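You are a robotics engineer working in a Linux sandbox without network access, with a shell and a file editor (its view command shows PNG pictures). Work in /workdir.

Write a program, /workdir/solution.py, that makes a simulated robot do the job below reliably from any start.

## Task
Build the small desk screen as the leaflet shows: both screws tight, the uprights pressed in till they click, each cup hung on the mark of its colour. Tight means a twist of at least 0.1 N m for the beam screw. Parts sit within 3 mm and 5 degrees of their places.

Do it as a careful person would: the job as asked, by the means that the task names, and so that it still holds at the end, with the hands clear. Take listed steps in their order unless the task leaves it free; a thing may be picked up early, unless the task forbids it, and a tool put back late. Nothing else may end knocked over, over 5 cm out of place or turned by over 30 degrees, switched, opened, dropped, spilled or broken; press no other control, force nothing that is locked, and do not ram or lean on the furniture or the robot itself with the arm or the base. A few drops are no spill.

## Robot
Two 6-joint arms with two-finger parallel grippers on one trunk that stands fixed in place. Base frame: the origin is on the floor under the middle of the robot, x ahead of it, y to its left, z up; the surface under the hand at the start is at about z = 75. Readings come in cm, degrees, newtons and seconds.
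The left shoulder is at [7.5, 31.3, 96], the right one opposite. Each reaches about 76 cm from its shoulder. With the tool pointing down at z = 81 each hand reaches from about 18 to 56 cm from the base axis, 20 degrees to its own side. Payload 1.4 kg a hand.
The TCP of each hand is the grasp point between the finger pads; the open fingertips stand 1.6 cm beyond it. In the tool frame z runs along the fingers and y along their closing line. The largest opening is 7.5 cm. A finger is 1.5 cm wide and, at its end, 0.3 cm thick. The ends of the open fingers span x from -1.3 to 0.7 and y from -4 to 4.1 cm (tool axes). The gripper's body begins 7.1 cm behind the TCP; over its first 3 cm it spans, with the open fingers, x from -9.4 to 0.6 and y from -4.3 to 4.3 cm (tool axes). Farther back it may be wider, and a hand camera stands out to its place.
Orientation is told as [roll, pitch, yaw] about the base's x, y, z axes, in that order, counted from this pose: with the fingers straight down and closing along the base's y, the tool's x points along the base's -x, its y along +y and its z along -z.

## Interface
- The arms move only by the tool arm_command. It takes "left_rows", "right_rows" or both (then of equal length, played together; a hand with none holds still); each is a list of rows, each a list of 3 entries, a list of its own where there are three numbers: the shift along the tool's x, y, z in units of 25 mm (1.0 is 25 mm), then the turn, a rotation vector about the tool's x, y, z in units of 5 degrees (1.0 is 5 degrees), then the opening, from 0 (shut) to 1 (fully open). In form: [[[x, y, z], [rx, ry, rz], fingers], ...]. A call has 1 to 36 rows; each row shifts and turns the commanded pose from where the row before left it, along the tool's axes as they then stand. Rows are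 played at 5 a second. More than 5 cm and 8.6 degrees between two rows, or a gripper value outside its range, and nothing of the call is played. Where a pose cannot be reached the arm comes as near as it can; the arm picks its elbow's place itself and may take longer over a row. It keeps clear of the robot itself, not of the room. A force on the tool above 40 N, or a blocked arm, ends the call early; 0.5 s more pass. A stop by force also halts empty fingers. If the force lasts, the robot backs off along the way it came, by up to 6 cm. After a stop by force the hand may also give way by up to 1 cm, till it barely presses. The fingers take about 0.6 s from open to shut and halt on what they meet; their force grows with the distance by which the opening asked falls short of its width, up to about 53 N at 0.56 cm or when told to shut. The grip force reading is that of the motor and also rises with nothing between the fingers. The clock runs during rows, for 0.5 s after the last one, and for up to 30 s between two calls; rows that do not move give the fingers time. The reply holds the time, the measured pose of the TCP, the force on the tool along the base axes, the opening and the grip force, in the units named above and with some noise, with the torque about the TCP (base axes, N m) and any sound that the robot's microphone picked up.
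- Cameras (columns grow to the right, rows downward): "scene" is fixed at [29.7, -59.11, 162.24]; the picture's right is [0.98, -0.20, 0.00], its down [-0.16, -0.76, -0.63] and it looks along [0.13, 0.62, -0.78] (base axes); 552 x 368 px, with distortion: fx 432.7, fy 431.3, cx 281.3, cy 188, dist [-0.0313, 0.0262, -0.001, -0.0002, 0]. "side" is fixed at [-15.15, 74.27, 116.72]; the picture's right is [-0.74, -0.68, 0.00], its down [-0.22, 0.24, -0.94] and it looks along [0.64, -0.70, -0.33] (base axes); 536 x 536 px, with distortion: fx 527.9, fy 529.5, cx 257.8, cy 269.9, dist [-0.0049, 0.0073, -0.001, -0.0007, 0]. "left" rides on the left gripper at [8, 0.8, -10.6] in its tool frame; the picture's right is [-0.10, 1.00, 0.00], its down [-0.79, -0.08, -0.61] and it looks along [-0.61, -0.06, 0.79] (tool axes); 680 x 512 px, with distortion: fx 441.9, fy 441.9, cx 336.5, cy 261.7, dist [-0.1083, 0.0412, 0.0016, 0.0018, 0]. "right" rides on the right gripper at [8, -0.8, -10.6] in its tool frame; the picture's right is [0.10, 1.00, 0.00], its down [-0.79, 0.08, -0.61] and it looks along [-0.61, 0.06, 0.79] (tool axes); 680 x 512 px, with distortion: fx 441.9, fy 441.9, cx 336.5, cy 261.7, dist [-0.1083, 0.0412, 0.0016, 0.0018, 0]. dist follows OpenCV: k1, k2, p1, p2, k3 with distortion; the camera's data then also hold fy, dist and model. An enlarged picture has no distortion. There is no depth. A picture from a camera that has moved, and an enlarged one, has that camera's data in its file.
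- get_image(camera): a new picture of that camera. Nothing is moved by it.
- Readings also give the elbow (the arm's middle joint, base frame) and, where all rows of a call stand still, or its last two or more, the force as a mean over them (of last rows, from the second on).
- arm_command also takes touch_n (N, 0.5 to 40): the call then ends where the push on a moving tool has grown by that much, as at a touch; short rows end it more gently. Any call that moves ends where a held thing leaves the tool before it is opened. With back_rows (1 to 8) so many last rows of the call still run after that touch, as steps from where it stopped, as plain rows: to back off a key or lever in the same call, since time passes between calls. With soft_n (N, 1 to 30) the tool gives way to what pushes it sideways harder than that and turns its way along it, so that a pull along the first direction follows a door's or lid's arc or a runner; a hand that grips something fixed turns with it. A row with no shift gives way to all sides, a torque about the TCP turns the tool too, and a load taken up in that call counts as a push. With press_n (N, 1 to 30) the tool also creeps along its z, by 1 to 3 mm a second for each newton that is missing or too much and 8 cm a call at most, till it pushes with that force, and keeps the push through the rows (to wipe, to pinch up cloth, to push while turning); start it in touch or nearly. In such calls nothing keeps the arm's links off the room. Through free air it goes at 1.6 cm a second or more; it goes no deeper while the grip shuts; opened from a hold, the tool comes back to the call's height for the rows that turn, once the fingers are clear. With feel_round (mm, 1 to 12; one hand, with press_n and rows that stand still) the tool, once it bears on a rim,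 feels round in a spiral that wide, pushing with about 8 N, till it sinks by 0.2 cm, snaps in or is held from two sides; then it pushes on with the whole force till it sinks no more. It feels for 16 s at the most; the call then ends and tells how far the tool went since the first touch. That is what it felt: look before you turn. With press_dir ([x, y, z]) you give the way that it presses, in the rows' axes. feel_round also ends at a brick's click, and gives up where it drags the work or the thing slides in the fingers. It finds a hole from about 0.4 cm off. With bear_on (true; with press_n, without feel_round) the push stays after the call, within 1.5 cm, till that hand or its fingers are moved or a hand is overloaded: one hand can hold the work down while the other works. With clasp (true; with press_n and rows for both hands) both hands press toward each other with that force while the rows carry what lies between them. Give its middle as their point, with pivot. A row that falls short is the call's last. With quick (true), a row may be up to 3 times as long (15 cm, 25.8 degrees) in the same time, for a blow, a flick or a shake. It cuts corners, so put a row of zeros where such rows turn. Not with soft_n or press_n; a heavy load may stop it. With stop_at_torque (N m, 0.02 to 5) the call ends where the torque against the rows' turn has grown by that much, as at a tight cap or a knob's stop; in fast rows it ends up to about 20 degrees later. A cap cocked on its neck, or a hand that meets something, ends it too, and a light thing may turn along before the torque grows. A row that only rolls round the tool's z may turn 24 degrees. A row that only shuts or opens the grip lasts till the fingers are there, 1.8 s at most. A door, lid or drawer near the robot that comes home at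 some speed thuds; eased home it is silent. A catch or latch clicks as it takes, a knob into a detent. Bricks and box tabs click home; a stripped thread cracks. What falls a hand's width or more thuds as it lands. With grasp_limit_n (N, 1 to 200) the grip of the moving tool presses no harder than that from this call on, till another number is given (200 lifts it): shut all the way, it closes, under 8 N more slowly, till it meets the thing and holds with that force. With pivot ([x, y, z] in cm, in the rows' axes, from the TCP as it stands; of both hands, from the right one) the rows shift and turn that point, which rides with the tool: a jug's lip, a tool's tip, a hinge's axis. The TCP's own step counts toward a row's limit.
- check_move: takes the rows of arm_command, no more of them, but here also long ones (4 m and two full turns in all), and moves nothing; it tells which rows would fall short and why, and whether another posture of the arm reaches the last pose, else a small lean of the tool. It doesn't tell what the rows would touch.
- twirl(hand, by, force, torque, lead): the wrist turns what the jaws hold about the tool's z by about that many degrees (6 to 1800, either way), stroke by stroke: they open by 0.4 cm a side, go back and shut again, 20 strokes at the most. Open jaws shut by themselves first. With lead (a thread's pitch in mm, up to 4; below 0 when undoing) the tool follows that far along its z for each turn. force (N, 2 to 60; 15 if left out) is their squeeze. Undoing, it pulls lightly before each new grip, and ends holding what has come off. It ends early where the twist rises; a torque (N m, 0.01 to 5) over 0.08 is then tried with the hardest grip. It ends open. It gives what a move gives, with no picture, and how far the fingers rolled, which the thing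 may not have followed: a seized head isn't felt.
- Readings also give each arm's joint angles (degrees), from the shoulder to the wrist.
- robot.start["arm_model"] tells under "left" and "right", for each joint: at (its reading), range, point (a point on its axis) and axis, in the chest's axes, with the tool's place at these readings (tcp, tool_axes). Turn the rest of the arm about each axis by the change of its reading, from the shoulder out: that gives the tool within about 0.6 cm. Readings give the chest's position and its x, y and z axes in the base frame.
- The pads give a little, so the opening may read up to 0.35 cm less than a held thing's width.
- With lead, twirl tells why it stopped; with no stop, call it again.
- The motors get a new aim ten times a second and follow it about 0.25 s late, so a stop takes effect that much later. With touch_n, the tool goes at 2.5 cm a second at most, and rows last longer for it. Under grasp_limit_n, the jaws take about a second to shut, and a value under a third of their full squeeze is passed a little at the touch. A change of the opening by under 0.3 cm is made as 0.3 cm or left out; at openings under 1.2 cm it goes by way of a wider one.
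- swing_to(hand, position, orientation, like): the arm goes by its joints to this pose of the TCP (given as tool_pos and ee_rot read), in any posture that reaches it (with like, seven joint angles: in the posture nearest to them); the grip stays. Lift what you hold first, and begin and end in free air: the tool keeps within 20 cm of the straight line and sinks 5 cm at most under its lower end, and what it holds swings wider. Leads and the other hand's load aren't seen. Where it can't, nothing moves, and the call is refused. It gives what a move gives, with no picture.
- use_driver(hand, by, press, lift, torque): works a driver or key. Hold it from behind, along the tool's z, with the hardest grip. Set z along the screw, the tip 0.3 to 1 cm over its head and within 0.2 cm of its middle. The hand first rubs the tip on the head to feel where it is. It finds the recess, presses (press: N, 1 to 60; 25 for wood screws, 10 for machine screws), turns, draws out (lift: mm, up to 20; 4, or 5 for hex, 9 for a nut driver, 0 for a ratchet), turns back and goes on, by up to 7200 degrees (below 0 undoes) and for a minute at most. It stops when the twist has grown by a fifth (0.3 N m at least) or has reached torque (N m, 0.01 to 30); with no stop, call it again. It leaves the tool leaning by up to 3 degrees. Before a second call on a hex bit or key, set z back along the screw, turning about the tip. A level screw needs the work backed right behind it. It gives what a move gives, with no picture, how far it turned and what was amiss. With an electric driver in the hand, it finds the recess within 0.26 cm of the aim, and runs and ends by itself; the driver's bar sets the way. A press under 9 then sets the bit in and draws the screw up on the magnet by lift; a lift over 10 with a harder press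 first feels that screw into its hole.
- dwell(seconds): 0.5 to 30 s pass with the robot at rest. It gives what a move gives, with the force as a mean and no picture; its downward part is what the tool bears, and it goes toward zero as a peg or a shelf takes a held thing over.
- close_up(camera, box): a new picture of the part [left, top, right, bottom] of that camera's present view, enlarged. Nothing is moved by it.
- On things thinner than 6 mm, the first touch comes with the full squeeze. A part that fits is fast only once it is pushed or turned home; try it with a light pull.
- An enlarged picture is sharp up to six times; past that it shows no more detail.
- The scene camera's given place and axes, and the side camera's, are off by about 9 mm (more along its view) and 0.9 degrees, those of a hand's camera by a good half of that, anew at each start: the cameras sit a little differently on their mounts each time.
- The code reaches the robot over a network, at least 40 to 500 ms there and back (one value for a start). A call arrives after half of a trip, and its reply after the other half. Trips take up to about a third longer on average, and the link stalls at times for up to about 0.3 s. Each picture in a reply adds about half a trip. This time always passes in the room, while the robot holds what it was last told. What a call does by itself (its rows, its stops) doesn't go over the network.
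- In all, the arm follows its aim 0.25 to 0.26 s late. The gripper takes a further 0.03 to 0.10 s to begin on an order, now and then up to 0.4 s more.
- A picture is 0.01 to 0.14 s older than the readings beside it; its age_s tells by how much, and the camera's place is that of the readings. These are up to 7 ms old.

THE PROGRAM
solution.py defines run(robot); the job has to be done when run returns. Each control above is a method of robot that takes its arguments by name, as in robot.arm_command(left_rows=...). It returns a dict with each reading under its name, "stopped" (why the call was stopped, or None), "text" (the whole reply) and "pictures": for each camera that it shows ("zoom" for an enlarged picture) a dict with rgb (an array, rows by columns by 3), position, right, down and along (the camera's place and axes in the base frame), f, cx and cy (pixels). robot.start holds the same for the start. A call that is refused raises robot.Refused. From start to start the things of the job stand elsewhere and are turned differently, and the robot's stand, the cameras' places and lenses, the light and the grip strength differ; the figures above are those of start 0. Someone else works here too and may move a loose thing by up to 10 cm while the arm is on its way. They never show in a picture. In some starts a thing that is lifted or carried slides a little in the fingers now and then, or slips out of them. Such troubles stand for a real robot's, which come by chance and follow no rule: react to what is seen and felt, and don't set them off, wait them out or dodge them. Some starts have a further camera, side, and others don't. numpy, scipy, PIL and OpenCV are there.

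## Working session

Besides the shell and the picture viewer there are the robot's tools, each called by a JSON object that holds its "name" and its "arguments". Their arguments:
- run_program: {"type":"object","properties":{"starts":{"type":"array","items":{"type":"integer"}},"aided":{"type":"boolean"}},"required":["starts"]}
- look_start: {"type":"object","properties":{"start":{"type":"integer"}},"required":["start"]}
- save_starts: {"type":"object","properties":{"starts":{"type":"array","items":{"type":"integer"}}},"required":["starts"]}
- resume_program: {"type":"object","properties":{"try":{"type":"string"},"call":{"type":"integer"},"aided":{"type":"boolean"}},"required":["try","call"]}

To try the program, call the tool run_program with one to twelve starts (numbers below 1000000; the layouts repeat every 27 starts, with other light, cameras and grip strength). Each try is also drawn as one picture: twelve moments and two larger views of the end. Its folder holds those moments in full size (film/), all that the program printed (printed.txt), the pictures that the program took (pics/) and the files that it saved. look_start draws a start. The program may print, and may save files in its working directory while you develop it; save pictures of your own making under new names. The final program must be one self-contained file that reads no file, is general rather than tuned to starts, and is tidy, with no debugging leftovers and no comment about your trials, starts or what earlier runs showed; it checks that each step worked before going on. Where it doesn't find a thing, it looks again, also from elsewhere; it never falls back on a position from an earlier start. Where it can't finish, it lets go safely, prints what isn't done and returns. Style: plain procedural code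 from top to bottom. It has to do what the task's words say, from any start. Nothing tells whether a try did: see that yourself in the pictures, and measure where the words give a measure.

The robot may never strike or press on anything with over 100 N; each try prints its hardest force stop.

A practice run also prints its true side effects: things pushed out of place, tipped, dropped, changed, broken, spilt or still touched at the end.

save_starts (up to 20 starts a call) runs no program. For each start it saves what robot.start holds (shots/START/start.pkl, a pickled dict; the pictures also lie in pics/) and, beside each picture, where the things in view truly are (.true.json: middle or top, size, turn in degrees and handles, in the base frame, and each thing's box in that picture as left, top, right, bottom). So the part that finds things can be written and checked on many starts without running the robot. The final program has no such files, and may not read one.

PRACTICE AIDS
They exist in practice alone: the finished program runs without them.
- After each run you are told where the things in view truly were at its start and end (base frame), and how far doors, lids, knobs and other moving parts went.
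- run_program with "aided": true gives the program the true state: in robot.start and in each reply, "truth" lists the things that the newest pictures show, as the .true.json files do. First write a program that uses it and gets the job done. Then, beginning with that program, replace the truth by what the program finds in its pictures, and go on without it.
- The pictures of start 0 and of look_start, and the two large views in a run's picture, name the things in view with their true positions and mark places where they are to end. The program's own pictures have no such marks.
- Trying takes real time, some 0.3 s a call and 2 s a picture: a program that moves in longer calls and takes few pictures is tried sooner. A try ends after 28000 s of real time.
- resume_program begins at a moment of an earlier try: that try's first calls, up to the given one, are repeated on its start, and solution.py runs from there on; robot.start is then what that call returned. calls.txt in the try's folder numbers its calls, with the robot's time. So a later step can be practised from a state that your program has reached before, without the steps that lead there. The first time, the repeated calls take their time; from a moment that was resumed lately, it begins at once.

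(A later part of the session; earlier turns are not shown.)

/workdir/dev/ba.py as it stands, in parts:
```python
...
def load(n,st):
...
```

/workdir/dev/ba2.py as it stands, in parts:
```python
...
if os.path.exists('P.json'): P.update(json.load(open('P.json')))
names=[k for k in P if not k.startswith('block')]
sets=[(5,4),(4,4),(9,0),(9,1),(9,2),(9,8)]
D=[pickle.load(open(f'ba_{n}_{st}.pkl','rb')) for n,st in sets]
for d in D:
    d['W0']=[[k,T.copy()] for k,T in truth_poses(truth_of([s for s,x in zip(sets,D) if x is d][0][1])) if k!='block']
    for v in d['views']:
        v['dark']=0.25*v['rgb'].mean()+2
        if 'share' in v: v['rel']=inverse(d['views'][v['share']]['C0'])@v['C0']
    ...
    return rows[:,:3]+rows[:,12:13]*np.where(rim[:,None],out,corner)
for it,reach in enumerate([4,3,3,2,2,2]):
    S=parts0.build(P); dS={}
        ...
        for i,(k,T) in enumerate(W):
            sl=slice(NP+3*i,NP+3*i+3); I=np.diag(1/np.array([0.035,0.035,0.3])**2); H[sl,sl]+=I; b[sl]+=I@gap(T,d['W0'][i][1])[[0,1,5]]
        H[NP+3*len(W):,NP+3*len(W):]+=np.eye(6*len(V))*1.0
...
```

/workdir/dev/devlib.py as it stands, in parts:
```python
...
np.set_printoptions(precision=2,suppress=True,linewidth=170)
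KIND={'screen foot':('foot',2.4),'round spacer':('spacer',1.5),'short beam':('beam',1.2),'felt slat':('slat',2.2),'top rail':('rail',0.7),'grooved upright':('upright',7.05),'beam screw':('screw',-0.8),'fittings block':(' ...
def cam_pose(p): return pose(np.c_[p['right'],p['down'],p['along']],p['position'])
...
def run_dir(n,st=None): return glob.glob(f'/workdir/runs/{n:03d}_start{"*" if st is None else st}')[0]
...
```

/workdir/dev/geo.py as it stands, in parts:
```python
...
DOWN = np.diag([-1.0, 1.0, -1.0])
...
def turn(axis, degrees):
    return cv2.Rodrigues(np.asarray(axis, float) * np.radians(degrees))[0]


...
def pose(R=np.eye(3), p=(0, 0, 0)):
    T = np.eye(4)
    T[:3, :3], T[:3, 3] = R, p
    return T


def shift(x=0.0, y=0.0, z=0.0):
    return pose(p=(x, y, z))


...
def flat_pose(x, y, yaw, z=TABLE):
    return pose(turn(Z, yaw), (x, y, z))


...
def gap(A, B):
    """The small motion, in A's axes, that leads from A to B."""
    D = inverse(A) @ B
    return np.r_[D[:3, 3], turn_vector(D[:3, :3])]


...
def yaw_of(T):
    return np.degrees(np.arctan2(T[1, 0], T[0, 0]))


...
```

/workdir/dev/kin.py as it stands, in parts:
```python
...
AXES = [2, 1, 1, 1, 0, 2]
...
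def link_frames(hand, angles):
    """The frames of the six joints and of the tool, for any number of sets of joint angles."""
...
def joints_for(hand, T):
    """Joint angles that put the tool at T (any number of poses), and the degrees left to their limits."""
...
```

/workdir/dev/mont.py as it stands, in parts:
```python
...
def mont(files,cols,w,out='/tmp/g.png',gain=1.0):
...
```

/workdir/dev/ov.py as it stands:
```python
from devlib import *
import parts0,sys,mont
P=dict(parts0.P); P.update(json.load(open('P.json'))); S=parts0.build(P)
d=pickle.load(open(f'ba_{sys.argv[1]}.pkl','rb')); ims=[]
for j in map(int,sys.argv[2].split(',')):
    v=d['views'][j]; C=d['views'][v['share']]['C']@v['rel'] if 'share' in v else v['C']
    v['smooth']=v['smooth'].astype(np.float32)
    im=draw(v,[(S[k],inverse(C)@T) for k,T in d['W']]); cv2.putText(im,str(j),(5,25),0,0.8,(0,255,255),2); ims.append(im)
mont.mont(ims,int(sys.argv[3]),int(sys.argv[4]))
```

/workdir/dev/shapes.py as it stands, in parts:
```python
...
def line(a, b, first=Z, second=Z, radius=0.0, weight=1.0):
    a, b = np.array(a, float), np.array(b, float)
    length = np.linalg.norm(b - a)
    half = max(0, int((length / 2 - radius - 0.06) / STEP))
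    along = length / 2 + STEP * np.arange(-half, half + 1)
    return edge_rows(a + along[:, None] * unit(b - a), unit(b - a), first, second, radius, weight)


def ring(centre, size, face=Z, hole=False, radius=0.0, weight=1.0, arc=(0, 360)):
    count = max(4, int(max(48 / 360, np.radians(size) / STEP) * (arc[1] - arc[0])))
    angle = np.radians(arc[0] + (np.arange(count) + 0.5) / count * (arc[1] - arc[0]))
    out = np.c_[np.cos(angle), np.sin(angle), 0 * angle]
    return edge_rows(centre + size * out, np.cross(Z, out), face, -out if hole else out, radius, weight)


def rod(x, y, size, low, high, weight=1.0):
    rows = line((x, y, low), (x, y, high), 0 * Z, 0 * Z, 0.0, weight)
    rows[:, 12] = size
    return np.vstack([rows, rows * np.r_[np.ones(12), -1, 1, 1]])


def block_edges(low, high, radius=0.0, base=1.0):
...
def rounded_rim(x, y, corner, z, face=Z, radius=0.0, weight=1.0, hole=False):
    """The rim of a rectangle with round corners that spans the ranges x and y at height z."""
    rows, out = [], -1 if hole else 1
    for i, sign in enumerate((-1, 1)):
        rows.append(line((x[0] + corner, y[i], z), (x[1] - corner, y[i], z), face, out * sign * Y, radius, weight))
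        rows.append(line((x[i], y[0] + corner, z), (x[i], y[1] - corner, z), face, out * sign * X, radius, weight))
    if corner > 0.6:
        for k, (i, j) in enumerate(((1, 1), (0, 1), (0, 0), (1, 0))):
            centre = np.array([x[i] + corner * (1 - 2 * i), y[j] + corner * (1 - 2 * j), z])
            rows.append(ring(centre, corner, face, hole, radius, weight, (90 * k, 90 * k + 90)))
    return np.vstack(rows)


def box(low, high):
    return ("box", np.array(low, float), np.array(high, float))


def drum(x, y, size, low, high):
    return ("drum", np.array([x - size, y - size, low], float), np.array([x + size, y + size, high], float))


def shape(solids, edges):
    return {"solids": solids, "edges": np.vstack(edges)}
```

View /tmp/g.png

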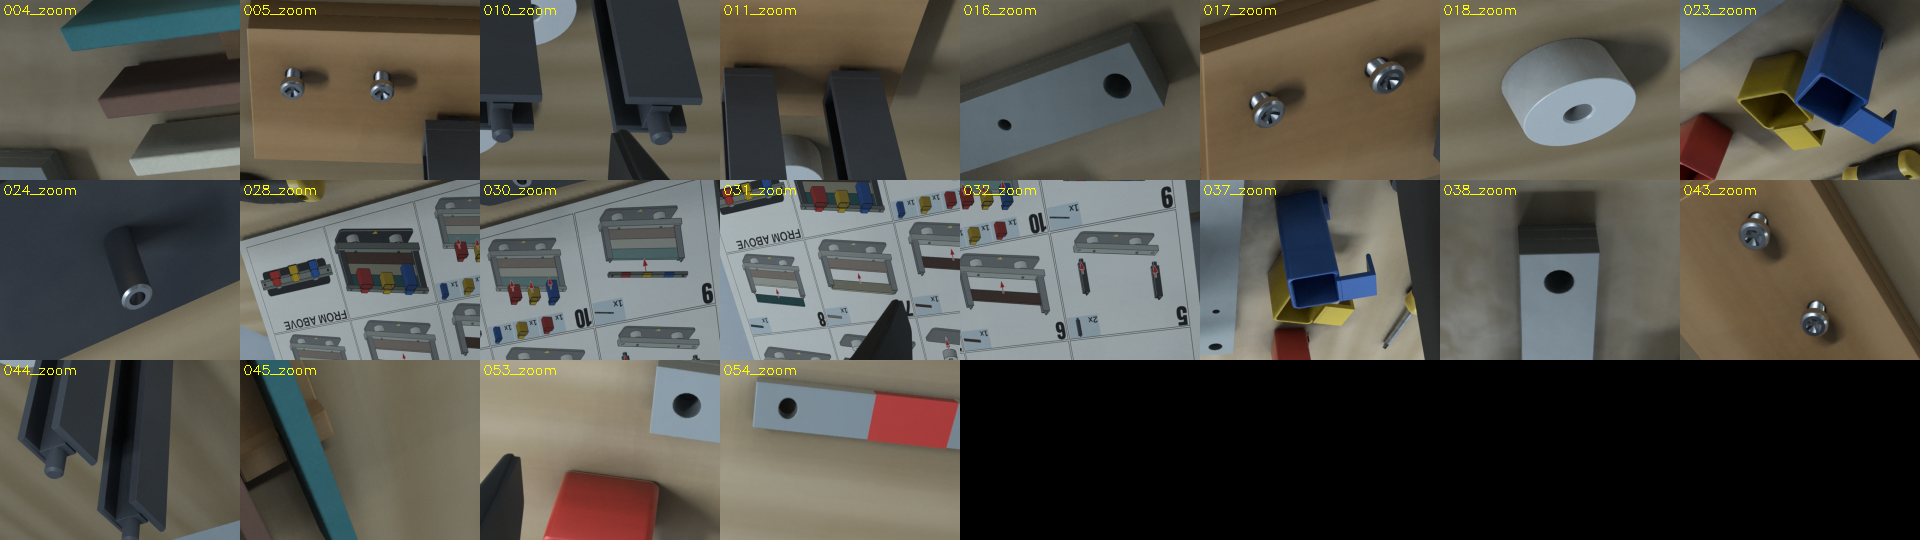

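```bash
cd /workdir/dev; python3 - <<'E'
import mont,glob
r='/workdir/runs/005_start4/pics/'
mont.mont([r+f'{i:03d}_zoom.png' for i in(10,44,11,17,23,37)],3,650,gain=2.0)
E
```

```text
(no output)
```

View /tmp/g.png

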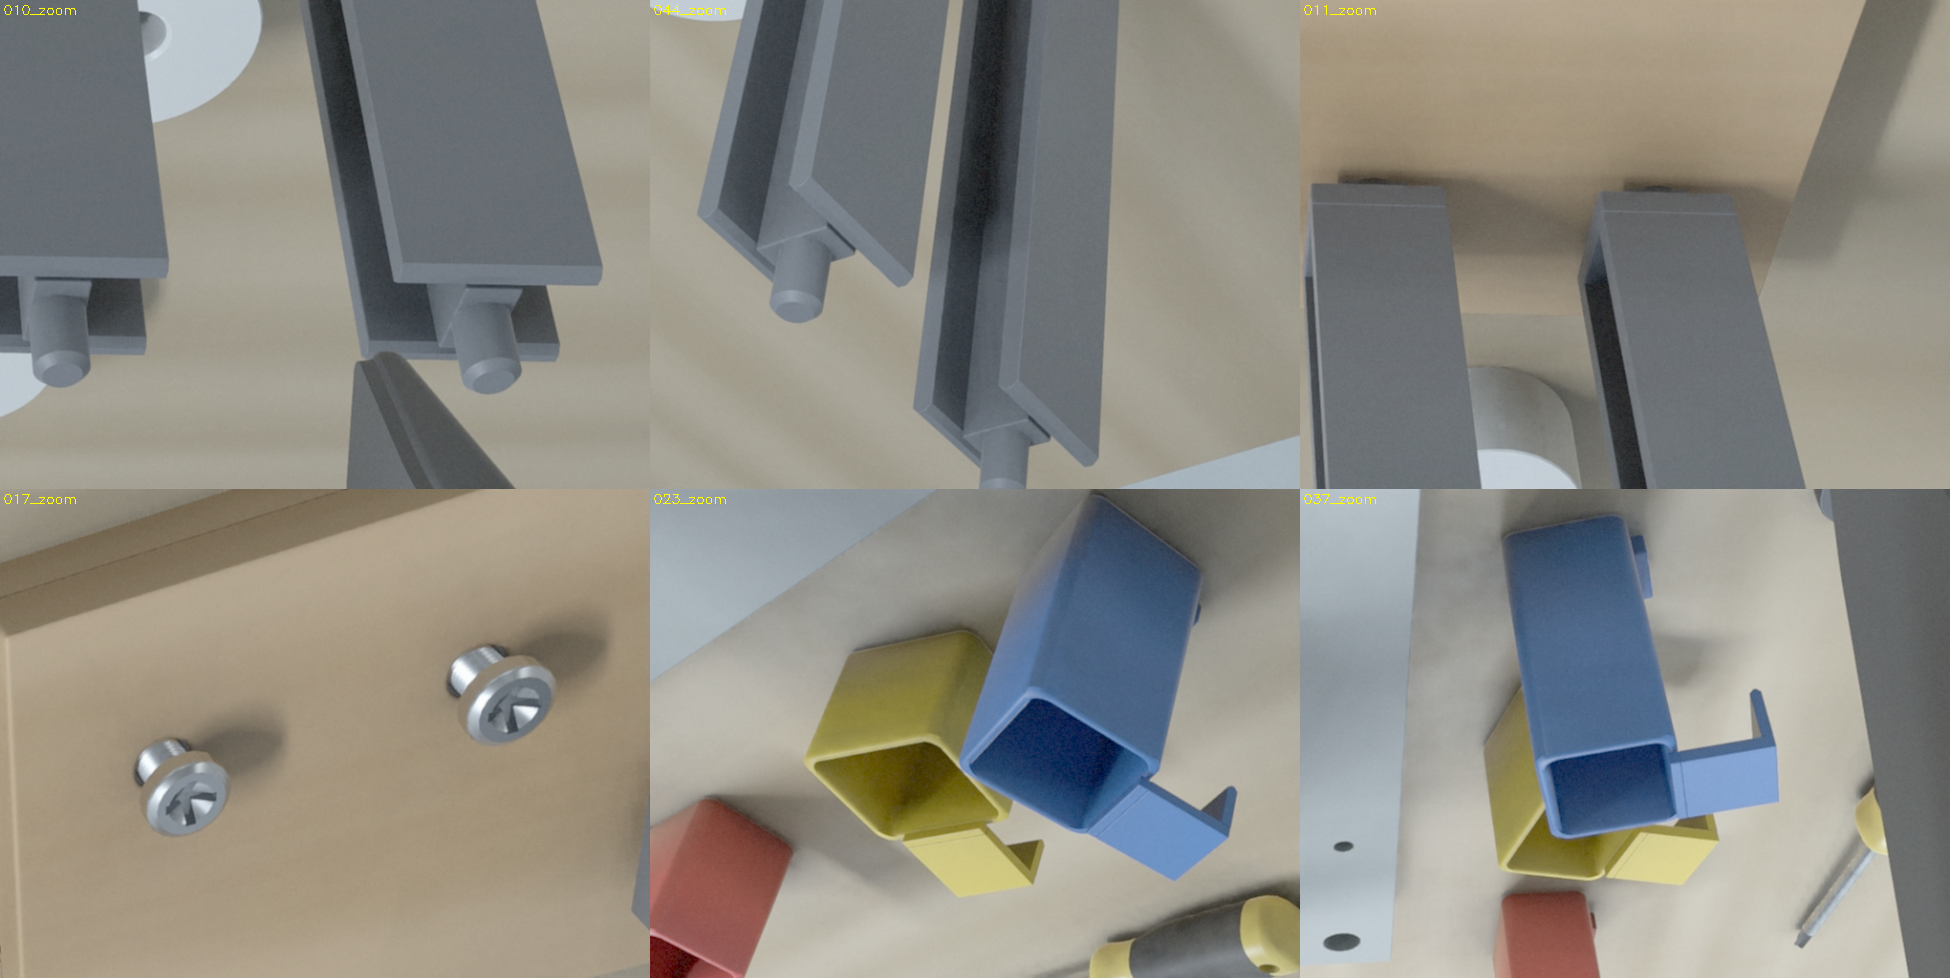

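```bash
cd /workdir/dev; cat > t.py <<'E'
from devlib import *
from kin import *
def Tread(r,h):
    a=r[h+'_ee_rot']; return pose(turn(Z,a[2])@turn(Y,a[1])@turn(X,a[0])@DOWN,r[h+'_tool_pos'])
def jac(h,q):
    F=link_frames(h,q); return np.array([np.r_[np.cross(f[:3,a],F[-1][:3,3]-f[:3,3])/100,f[:3,a]] for f,a in zip(F,AXES)]).T
for pi in range(3):
  E=[];TT=[];W=[]
  for st in(0,1):
    L=pickle.load(open(run_dir(10,st)+'/log.pkl','rb'))
    for h in ['left']:
      for tag,c,r in L:
        if tag[1]!=pi: continue
        q=joints_for(h,Tread(r,h))[0]; w=np.r_[r[h+'_ft_force'],r[h+'_ft_torque']]
        E.append(np.r_[c[h]-q,1]);W.append(w); J=jac(h,q)
  M=np.linalg.lstsq(np.array(E),np.array(W),rcond=None)[0].T
  print(M,'\n',J.T@M*57.3,'\nres',(np.array(W)-np.array(E)@M.T).std(0),'\n',np.linalg.inv(J.T)*np.radians([80,80,80,16,16,16]))
E
python3 t.py; cat /workdir/runs/007_start6/printed.txt | head -40
```

```text
[[-0.18 -1.5   1.37  0.45  0.27 -0.06  0.01]
 [-1.53 -0.08  0.19 -0.03 -0.09 -0.18 -0.03]
 [ 0.    0.53  1.52 -0.1   0.35 -0.38  0.04]
 [-0.01  0.01 -0.01 -0.01 -0.06  0.01  0.01]
 [ 0.    0.01 -0.   -0.05 -0.01 -0.01  0.  ]
 [-0.04  0.01 -0.   -0.02  0.   -0.04  0.  ]] 
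 [[-22.82  -0.64   2.66  -1.35  -0.84  -4.9   -0.18]
 [ -0.27  -8.45 -16.45  -1.09  -4.28   4.04  -0.48]
 [  2.96  13.77 -38.49  -7.82  -8.57   5.37  -0.64]
 [  3.11  22.03 -17.15  -9.49  -3.68  -0.14  -0.03]
 [-15.35  -0.04   0.17  -0.95  -4.3   -1.18   0.04]
 [  1.63   0.61  -0.18  -1.03   0.83  -2.08   0.23]] 
res [0.67 0.51 0.56 0.02 0.02 0.02] 
 [[-0.13  5.29 -4.98 -0.06  0.    0.03]
 [ 5.29  0.2  -0.19  0.04 -0.09 -1.05]
 [ 0.    0.15 -5.68  1.11 -0.   -0.  ]
 [-0.89 -0.04 -0.02 -0.    0.29  0.15]
 [-0.02  1.28 -1.08  0.24  0.01  0.  ]
 [ 0.16 -0.06  0.06 -0.01  0.02  0.25]]
[[-1.39 -2.62  0.87  2.33 -0.29  1.32  0.  ]
 [-0.89  0.67 -0.24 -0.46  0.13 -0.57  0.02]
 [-0.73 -0.95  1.18  1.51 -0.46  1.43  0.03]
 [-0.01 -0.01 -0.02  0.01 -0.04  0.03 -0.  ]
 [-0.01 -0.01 -0.03 -0.03  0.02  0.02  0.  ]
 [-0.03 -0.01 -0.02  0.01 -0.03 -0.02 -0.01]] 
 [[-29.62   4.26  -3.46  -0.52   0.56  -9.53   0.04]
 [ 11.69  11.43 -26.33 -28.1   10.13 -27.26  -0.71]
 [ 23.79  42.3  -31.06 -51.05  11.44 -37.34  -0.47]
 [ 18.34  39.31 -18.04 -39.04   6.27 -22.73  -0.03]
 [-12.01   1.22  -1.97   0.45  -1.93  -2.47  -0.22]
 [  0.57  -2.66   0.02   2.12  -0.86  -0.11  -0.4 ]] 
res [1.09 0.56 0.83 0.02 0.02 0.02] 
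 [[ 0.59  6.58 -9.59  0.6  -0.05 -0.11]
 [ 3.4  -1.21  1.78 -0.15 -0.28 -0.62]
 [-0.    1.84 -8.42  1.32  0.   -0.  ]
 [-0.58  0.29 -0.49  0.09  0.3  -0.01]
 [ 0.1   1.67 -2.77  0.5  -0.05  0.  ]
 [-0.1   0.02 -0.04  0.02  0.12  0.27]]
[[-1.29 -2.05  1.35  1.06  0.7   0.24 -0.24]
 [-0.01  1.86 -0.56 -0.91 -1.45 -0.25  0.41]
 [-0.66  0.01  1.41  0.17  0.46  0.09 -0.2 ]
 [-0.   -0.02  0.01 -0.02 -0.05  0.02 -0.  ]
 [ 0.01 -0.01 -0.   -0.02  0.03  0.01 -0.  ]
 [-0.02  0.   -0.01 -0.01 -0.01 -0.03 -0.  ]] 
 [[-18.29   5.85   7.25  -2.76 -16.51  -2.73   3.79]
 [ 14.19  -0.61 -29.23  -5.73 -10.41  -0.98   3.94]
 [ 25.12  39.05 -42.25 -24.89 -29.19  -5.54   9.37]
 [ 14.96  37.45 -20.96 -21.47 -21.59  -4.02   6.26]
 [ -9.38   1.42   5.76  -0.47  -9.88  -0.24   1.41]
 [ -2.02  -5.28   1.41   2.86   4.45  -1.02  -1.28]] 
res [0.65 0.75 0.64 0.02 0.02 0.02] 
 [[ 2.4   4.   -5.31  0.1  -0.1  -0.5 ]
 [ 2.88 -3.79  5.13 -0.46 -0.11 -0.6 ]
 [-0.   -0.24 -5.21  1.09  0.    0.  ]
 [-0.49  0.88 -1.18  0.26  0.23  0.06]
 [ 0.41  1.   -1.5   0.3  -0.19 -0.05]
 [-0.03  0.24 -0.35  0.12  0.06  0.29]]
L 6.3 [57.86, 17.14, 86.31] [0.3, -29.6, -9.5] [-6.6, 0.8, -0.7] 4.5 0.0  
R 6.3 [57.3, -4.32, 87.26] [-0.6, -37.1, 19.7] [-5.9, -2.7, -1.3] 4.5 0.1  
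L 9.1 [61.38, 17.05, 78.61] [0.3, -29.3, -9.7] [-7.9, 1.7, 0.4] 4.5 0.0  
R 9.1 [61.41, -3.04, 79.12] [-0.6, -37.2, 19.9] [-7.6, -4.0, 1.2] 4.5 0.0  
L 11.2 [61.52, 16.73, 78.7] [-1.2, -29.5, -9.3] [-9.0, 2.3, 0.9] 1.17 50.3  
R 11.2 [61.59, -3.31, 79.07] [-0.8, -37.2, 20.0] [-8.2, -3.0, 0.5] 1.17 50.0  
L 13.8 [61.37, 16.48, 78.86] [-1.7, -33.6, -9.3] [9.0, -0.3, 0.4] 1.17 50.4  
R 13.8 [61.25, -3.11, 79.05] [-0.2, -41.2, 19.8] [10.4, 4.1, -1.2] 1.17 49.7  
L 15.6 [60.03, 16.39, 78.89] [-2.2, -36.0, -8.4] [9.2, -1.8, -1.4] 1.17 49.7  
R 15.6 [59.87, -3.13, 79.02] [-0.2, -43.5, 19.0] [10.5, 3.7, -3.4] 1.17 49.9  
L 17.4 [57.82, 16.35, 78.88] [-2.5, -36.2, -7.8] [9.8, -2.2, -3.3] 1.17 50.0  
R 17.4 [57.63, -3.23, 78.97] [-0.3, -43.7, 18.6] [11.4, 3.9, -4.6] 1.17 49.9  
L 19.2 [55.39, 16.3, 78.85] [-2.6, -36.0, -7.6] [10.0, -1.5, -3.0] 1.17 50.3  
R 19.2 [55.16, -3.34, 78.96] [-0.4, -43.3, 18.5] [9.3, 3.5, -4.6] 1.17 49.7  
L 20.9 [52.9, 16.28, 78.81] [-2.7, -35.9, -7.4] [8.4, -2.2, -3.1] 1.17 50.2  
R 20.9 [52.68, -3.41, 78.94] [-0.5, -43.1, 18.4] [9.2, 2.5, -4.7] 1.17 50.2  
L 22.7 [52.26, 16.41, 78.72] [-2.4, -33.2, -7.8] [-1.8, -0.8, -1.9] 1.17 50.0  
R 22.7 [52.14, -3.41, 78.95] [-0.6, -40.5, 19.0] [-1.0, -1.8, -3.6] 1.14 49.3  
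L 24.7 [52.3, 16.38, 78.75] [-2.6, -33.2, -7.6] [1.0, 0.1, 0.2] 4.47 0.1  
R 24.7 [51.43, -3.56, 78.57] [-0.3, -38.4, 19.4] [-3.5, -2.2, 0.2] 4.56 0.0  
L 27.5 [47.9, 17.53, 89.11] [-2.6, -33.3, -7.8] [3.0, 0.3, -1.3] 4.47 0.0  
R 27.5 [47.93, -4.31, 89.35] [-0.2, -37.2, 20.4] [-0.1, -1.4, -2.8] 4.56 0.1  
```

```bash
cd /workdir/dev; cat > parts0.py <<'E'
from shapes import *
P=dict(corner=1.6,studr=0.6,studhole=0.25,tri0=-4.58,tri1=-2.6,triw=1.35,plater=0.1,footw=5.0,plate=0.8,
       sphole=0.65,sprr=0.05,sprb=0.1,
       post=17.2,bighole=0.705,small=0.32,beamr=0.03,
       slatl=16.7,slatr=0.07,railhole=0.47,mark=9.1,markw=2.2,railr=0.03,
       uw=1.4,ut=1.02,flange=0.36,body=14.0,pin=0.405,pintop=15.6,peg=0.675,ubase=0.8,ur=0.02,
       headr=0.12,shank=0.29,blockl=9.25,blockw=4.0,blockh=2.2,
       hook=2.7,rise=0.5,hw=1.2,ht=0.25,lip=1.9,cr=0.4,wall=0.2,cb=0.2,lipt=0.25)
def build(P):
    g=type('G',(),P); S={}
    tri=[(-g.triw,g.tri1,g.plate),(g.triw,g.tri1,g.plate),(0,g.tri0,g.plate)]
    S['foot']=shape([box((-17,-5,0),(17,5,g.plate))]+[drum(x,0,g.studr,0,4.8) for x in(-10,10)],
        [rounded_rim((-17,17),(-g.footw,g.footw),g.corner,g.plate,Z,g.plater),rounded_rim((-17,17),(-g.footw,g.footw),g.corner,0,-Z,g.plater,0.3)]
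        +[line(tri[i],tri[i-1]) for i in range(3)]
        +[e for x in(-10,10) for e in(rod(x,0,g.studr,g.plate,4.7,0.5),ring((x,0,4.8),g.studr,radius=0.1),ring((x,0,4.8),g.studhole,hole=True))])
    S['spacer']=shape([drum(0,0,2.6,0,3)],[ring((0,0,3),2.6,radius=g.sprr),ring((0,0,0),2.6,-Z,radius=g.sprb,weight=0.5),rod(0,0,2.6,0,3),ring((0,0,3),g.sphole,hole=True,weight=0.5)])
    lo,hi=(-19,-2,0),(19,2,2.4)
    S['beam']=shape([box(lo,hi)],[block_edges(lo,hi,g.beamr,0.4)]+[ring((s*x,0,2.4),r,hole=True) for s in(-1,1) for x,r in((g.post,g.bighole),(10,g.small))])
    lo,hi=(-g.slatl,-0.6,0),(g.slatl,0.6,4.4)
    S['slat']=shape([box(lo,hi)],[block_edges(lo,hi,g.slatr,0.6)])
    lo,hi=(-19,-1.1,0),(19,1.1,1.4)
    S['rail']=shape([box(lo,hi)],[block_edges(lo,hi,g.railr,0.4)]+[ring((s*g.post,0,1.4),g.railhole,hole=True) for s in(-1,1)]
        +[line((m*g.mark+s*g.markw,-1.1,1.4),(m*g.mark+s*g.markw,1.1,1.4)) for m in(-1,0,1) for s in(-1,1)])
    fl=[((-g.uw,-g.ut,0),(g.uw,g.flange-g.ut,g.body)),((-g.uw,g.ut-g.flange,0),(g.uw,g.ut,g.body))]
    S['upright']=shape([box(*f) for f in fl]+[box((-0.4,-0.75,0),(0.4,0.75,14)),box((-g.uw,-g.ut,0),(g.uw,g.ut,g.ubase)),drum(0,0,g.pin,g.body,g.pintop)],
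        [block_edges(*f,g.ur) for f in fl]+[rod(0,0,g.pin,14.2,g.pintop-0.15),ring((0,0,g.pintop),g.pin,radius=0.2),rod(0,0,g.peg,-1.5,0)])
    S['screw']=shape([drum(0,0,0.55,0,0.4),drum(0,0,g.shank,-2,0)],[ring((0,0,0.4),0.55,radius=g.headr),ring((0,0,0),0.55,-Z),rod(0,0,0.55,0,0.3),rod(0,0,g.shank,-2,0)])
    lo,hi=(-g.blockl,-g.blockw,0),(g.blockl,g.blockw,g.blockh)
    S['block']=shape([box(lo,hi)],[block_edges(lo,hi,0.05,0.4)])
    for k,(w,l,H) in dict(pen=(2.3,3.35,8.9),clip=(2.5,3.35,5.4),note=(2.9,3.15,6.9)).items():
        y1,h=l-g.hook,H-g.rise
        plate,lip=((-g.hw,y1-g.wall,H-g.ht),(g.hw,l,H)),((-g.hw,l-g.lipt,H-g.lip),(g.hw,l,H))
        S[k]=shape([box((-w+0.12,-l+0.12,0),(w-0.12,y1-0.12,h)),box(*plate),box(*lip)],
          [rounded_rim((-w,w),(-l,y1),g.cr,h,Z,0.05),rounded_rim((-w+g.wall,w-g.wall),(-l+g.wall,y1-g.wall),g.cr,h,Z,0.05,0.5,True),rounded_rim((-w,w),(-l,y1),g.cr,0,-Z,g.cb,0.4)]
          +[line((a*w,y,0),(a*w,y,h),a*X,b*Y,g.cr) for a in(-1,1) for b,y in((-1,-l),(1,y1))]+[block_edges(*plate,0.02),block_edges(*lip,0.02)])
    return S
E
rm -f P.json; python3 - <<'E'
import re
s=open('devlib.py').read()
s=s.replace("'fittings block':('block',1.1)}","'fittings block':('block',1.1),'pen cup':('pen',4.4),'clip cup':('clip',2.7),'note cup':('note',3.4)}").replace("'grooved upright':('upright',7.05)","'grooved upright':('upright',7.0)")
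open('devlib.py','w').write(s)
s=open('ba2.py').read()
s=s.replace("names=[k for k in P if not k.startswith('block')]","names=list(P)")
s=s.replace("""    for v in d['views']:
        v['dark']""","""    u=[T for k,T in d['W0'] if k=='upright']; sc=[T for k,T in d['W0'] if k=='screw']; c=(u[0][:3,3]+u[1][:3,3])/2+u[0][:3,:3]@[3.65,-1.5,0]
    d['W0'].append(['block',flat_pose(c[0],c[1],yaw_of(u[0]))])
    if len(d['W'])!=len(d['W0']): d['W']=[[k,T.copy()] for k,T in d['W0']]
    for v in d['views']:
        v['dark']""")
s=s.replace("I=np.diag(1/np.array([0.035,0.035,0.3])**2)","I=np.diag(1/np.array([0.035,0.035,0.3] if k!='block' else [1,1,0.3])**2)")
s=s.replace("enumerate([4,3,3,2,2,2])","enumerate([6,5,4,3,3,2,2,2])")
s+="""
for d in D:
    B=d['W'][-1][1]; print(); print([(k,gap(B,T)[[0,1,5]].round(2).tolist()) for k,T in d['W'] if k in('screw','upright')])
"""
open('ba2.py','w').write(s)
E
time python3 ba2.py; python3 ov.py 5_4 4,11,19,8,9,22,23,26,27 3 640
```

```text
0 1.5249456094165514
1 0.6546147325834879
2 0.5940198460956339
3 0.5479425488028515
4 0.5297047359565321
5 0.47947651806591207
6 0.4679004640537479
7 0.4640198012831079
corner=1.570(1.6,0.015)  studr=0.596(0.6,0.002)  studhole=0.250(0.25,0.003)  tri0=-4.599(-4.58,0.011)  tri1=-2.638(-2.6,0.005)  triw=1.356(1.35,0.008)  plater=0.193(0.1,0.009)  footw=5.042(5.0,0.003)  plate=0.797(0.8,0.004)  sphole=0.618(0.65,0.008)  sprr=0.010(0.05,0.009)  sprb=0.208(0.1,0.013)  post=17.201(17.2,0.002)  bighole=0.706(0.705,0.002)  small=0.321(0.32,0.002)  beamr=0.024(0.03,0.002)  slatl=16.678(16.7,0.004)  slatr=0.111(0.07,0.002)  railhole=0.466(0.47,0.002)  mark=9.139(9.1,0.019)  markw=2.201(2.2,0.002)  railr=-0.013(0.03,0.002)  uw=1.378(1.4,0.003)  ut=0.987(1.02,0.004)  flange=0.300(0.36,0.007)  body=14.085(14.0,0.009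)  pin=0.408(0.405,0.005)  pintop=15.608(15.6,0.008)  peg=0.675(0.675,0.200)  ubase=0.800(0.8,0.200)  ur=-0.103(0.02,0.012)  headr=0.199(0.12,0.011)  shank=0.319(0.29,0.008)  blockl=9.276(9.25,0.004)  blockw=4.018(4.0,0.002)  blockh=2.191(2.2,0.004)  hook=2.665(2.7,0.003)  rise=0.402(0.5,0.003)  hw=1.493(1.2,0.001)  ht=0.016(0.25,0.003)  lip=2.155(1.9,0.007)  cr=0.570(0.4,0.005)  wall=0.324(0.2,0.002)  cb=0.357(0.2,0.008)  lipt=0.019(0.25,0.003)  
[('screw', [6.99, -1.48, -89.78]), ('screw', [2.97, -1.48, -89.78]), ('upright', [-0.5, 1.48, 0.15]), ('upright', [-6.48, 1.46, 0.28])]

[('screw', [7.22, -1.51, -89.76]), ('screw', [3.19, -1.49, -89.76]), ('upright', [-0.32, 1.5, 0.1]), ('upright', [-6.3, 1.49, 0.28])]

[('screw', [7.28, -1.46, -89.91]), ('screw', [3.23, -1.5, -89.91]), ('upright', [-0.27, 1.5, 0.77]), ('upright', [-6.3, 1.53, 0.42])]

[('screw', [7.28, -1.43, -90.49]), ('screw', [3.28, -1.48, -90.49]), ('upright', [-0.26, 1.51, 0.24]), ('upright', [-6.27, 1.51, 0.05])]

[('screw', [7.23, -1.51, -90.0]), ('screw', [3.24, -1.51, -90.0]), ('upright', [-0.28, 1.49, 0.51]), ('upright', [-6.27, 1.51, 0.25])]

[('screw', [3.27, -1.48, -90.38]), ('screw', [7.28, -1.49, -90.38]), ('upright', [-6.26, 1.5, 0.0]), ('upright', [-0.25, 1.49, -0.13])]
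real	1m18.141s
user	1m21.437s
sys	0m1.715s
```

View /tmp/g.png

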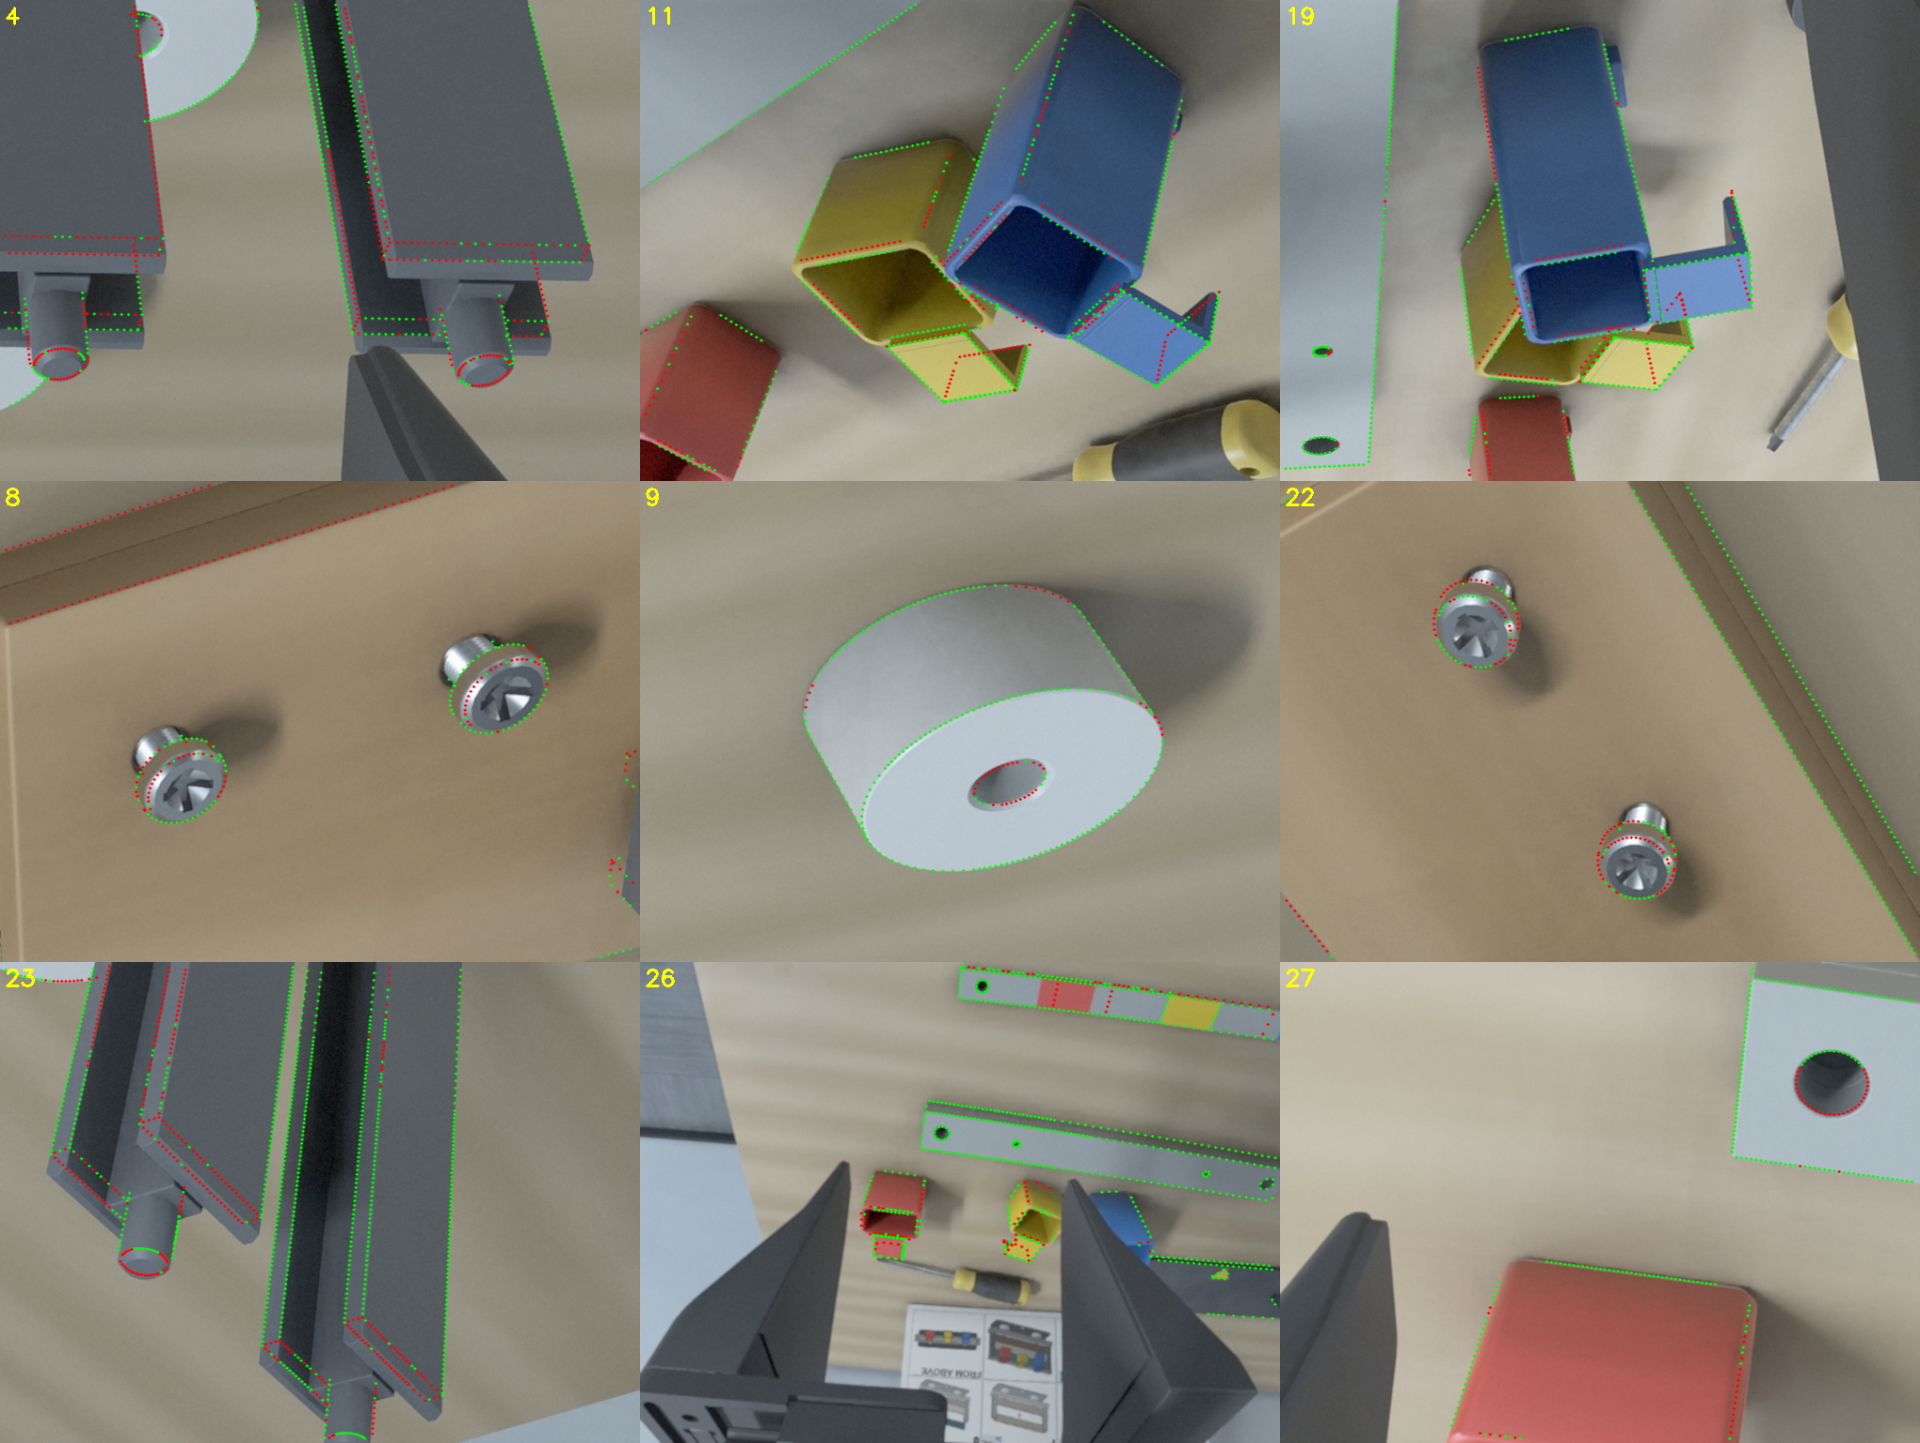

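```bash
cd /workdir/dev; sed -i 's/if corner > 0.6:/if corner > 0.3:/' shapes.py; python3 - <<'E'
import json
P=json.load(open('P.json')); P.update(mark=10.45,body=14.55,ur=0.02,uw=1.4,ut=1.03,flange=0.35,pintop=15.75,ht=0.25,lipt=0.25,cr=0.45,wall=0.22,cb=0.2,lip=2.1,railr=0.0,headr=0.12,shank=0.29)
json.dump(P,open('P.json','w'))
s=open('ba2.py').read()
s=s.replace("names=list(P)","names=[k for k in P if k not in('ur','ht','lipt','railr','headr','shank')]").replace("[6,5,4,3,3,2,2,2]","[4,3,3,2,2]")
s=s.replace("if len(d['W'])!=len(d['W0']): d['W']=[[k,T.copy()] for k,T in d['W0']]","if d is D[0]: d['W'][-1][1]=d['W'][-1][1]@shift(-0.25)")
open('ba2.py','w').write(s)
E
time python3 ba2.py; python3 ov.py 5_4 4,11,19,5,23,26 3 640
```

```text
0 0.6168138488769573
1 0.5623161976926443
2 0.5468179696984109
3 0.4927894007554604
4 0.47770574177803427
corner=1.568(1.6,0.015)  studr=0.596(0.6,0.002)  studhole=0.250(0.25,0.003)  tri0=-4.603(-4.58,0.011)  tri1=-2.641(-2.6,0.005)  triw=1.356(1.35,0.008)  plater=0.200(0.1,0.009)  footw=5.047(5.0,0.003)  plate=0.802(0.8,0.004)  sphole=0.617(0.65,0.008)  sprr=-0.003(0.05,0.009)  sprb=0.220(0.1,0.013)  post=17.200(17.2,0.002)  bighole=0.706(0.705,0.002)  small=0.321(0.32,0.002)  beamr=0.024(0.03,0.002)  slatl=16.677(16.7,0.004)  slatr=0.112(0.07,0.002)  railhole=0.466(0.47,0.002)  mark=10.504(9.1,0.002)  markw=2.197(2.2,0.001)  uw=1.403(1.4,0.001)  ut=1.025(1.02,0.002)  flange=0.371(0.36,0.003)  body=14.501(14.0,0.005)  pin=0.405(0.405,0.004)  pintop=15.616(15.6,0.008)  peg=0.675(0.675,0.200)  ubase=0.800(0.8,0.200)  blockl=9.267(9.25,0.003)  blockw=4.020(4.0,0.002)  blockh=2.191(2.2,0.004)  hook=2.666(2.7,0.003)  rise=0.398(0.5,0.003)  hw=1.500(1.2,0.001)  lip=1.960(1.9,0.006)  cr=0.569(0.4,0.004)  wall=0.308(0.2,0.002)  cb=0.370(0.2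,0.007)  
[('screw', [7.22, -1.5, -89.77]), ('screw', [3.21, -1.5, -89.77]), ('upright', [-0.26, 1.47, 0.13]), ('upright', [-6.25, 1.45, 0.14])]

[('screw', [7.25, -1.52, -89.75]), ('screw', [3.23, -1.51, -89.74]), ('upright', [-0.27, 1.48, 0.16]), ('upright', [-6.26, 1.48, 0.25])]

[('screw', [7.31, -1.47, -89.89]), ('screw', [3.28, -1.5, -89.89]), ('upright', [-0.26, 1.5, 0.77]), ('upright', [-6.3, 1.53, 0.48])]

[('screw', [7.29, -1.45, -90.48]), ('screw', [3.28, -1.5, -90.48]), ('upright', [-0.26, 1.5, 0.07]), ('upright', [-6.27, 1.5, -0.07])]

[('screw', [7.25, -1.52, -90.0]), ('screw', [3.26, -1.53, -90.0]), ('upright', [-0.27, 1.49, 0.39]), ('upright', [-6.27, 1.52, 0.23])]

[('screw', [3.28, -1.5, -90.38]), ('screw', [7.29, -1.52, -90.38]), ('upright', [-6.25, 1.49, 0.1]), ('upright', [-0.23, 1.47, -0.14])]
real	0m48.204s
user	0m50.552s
sys	0m0.864s
```

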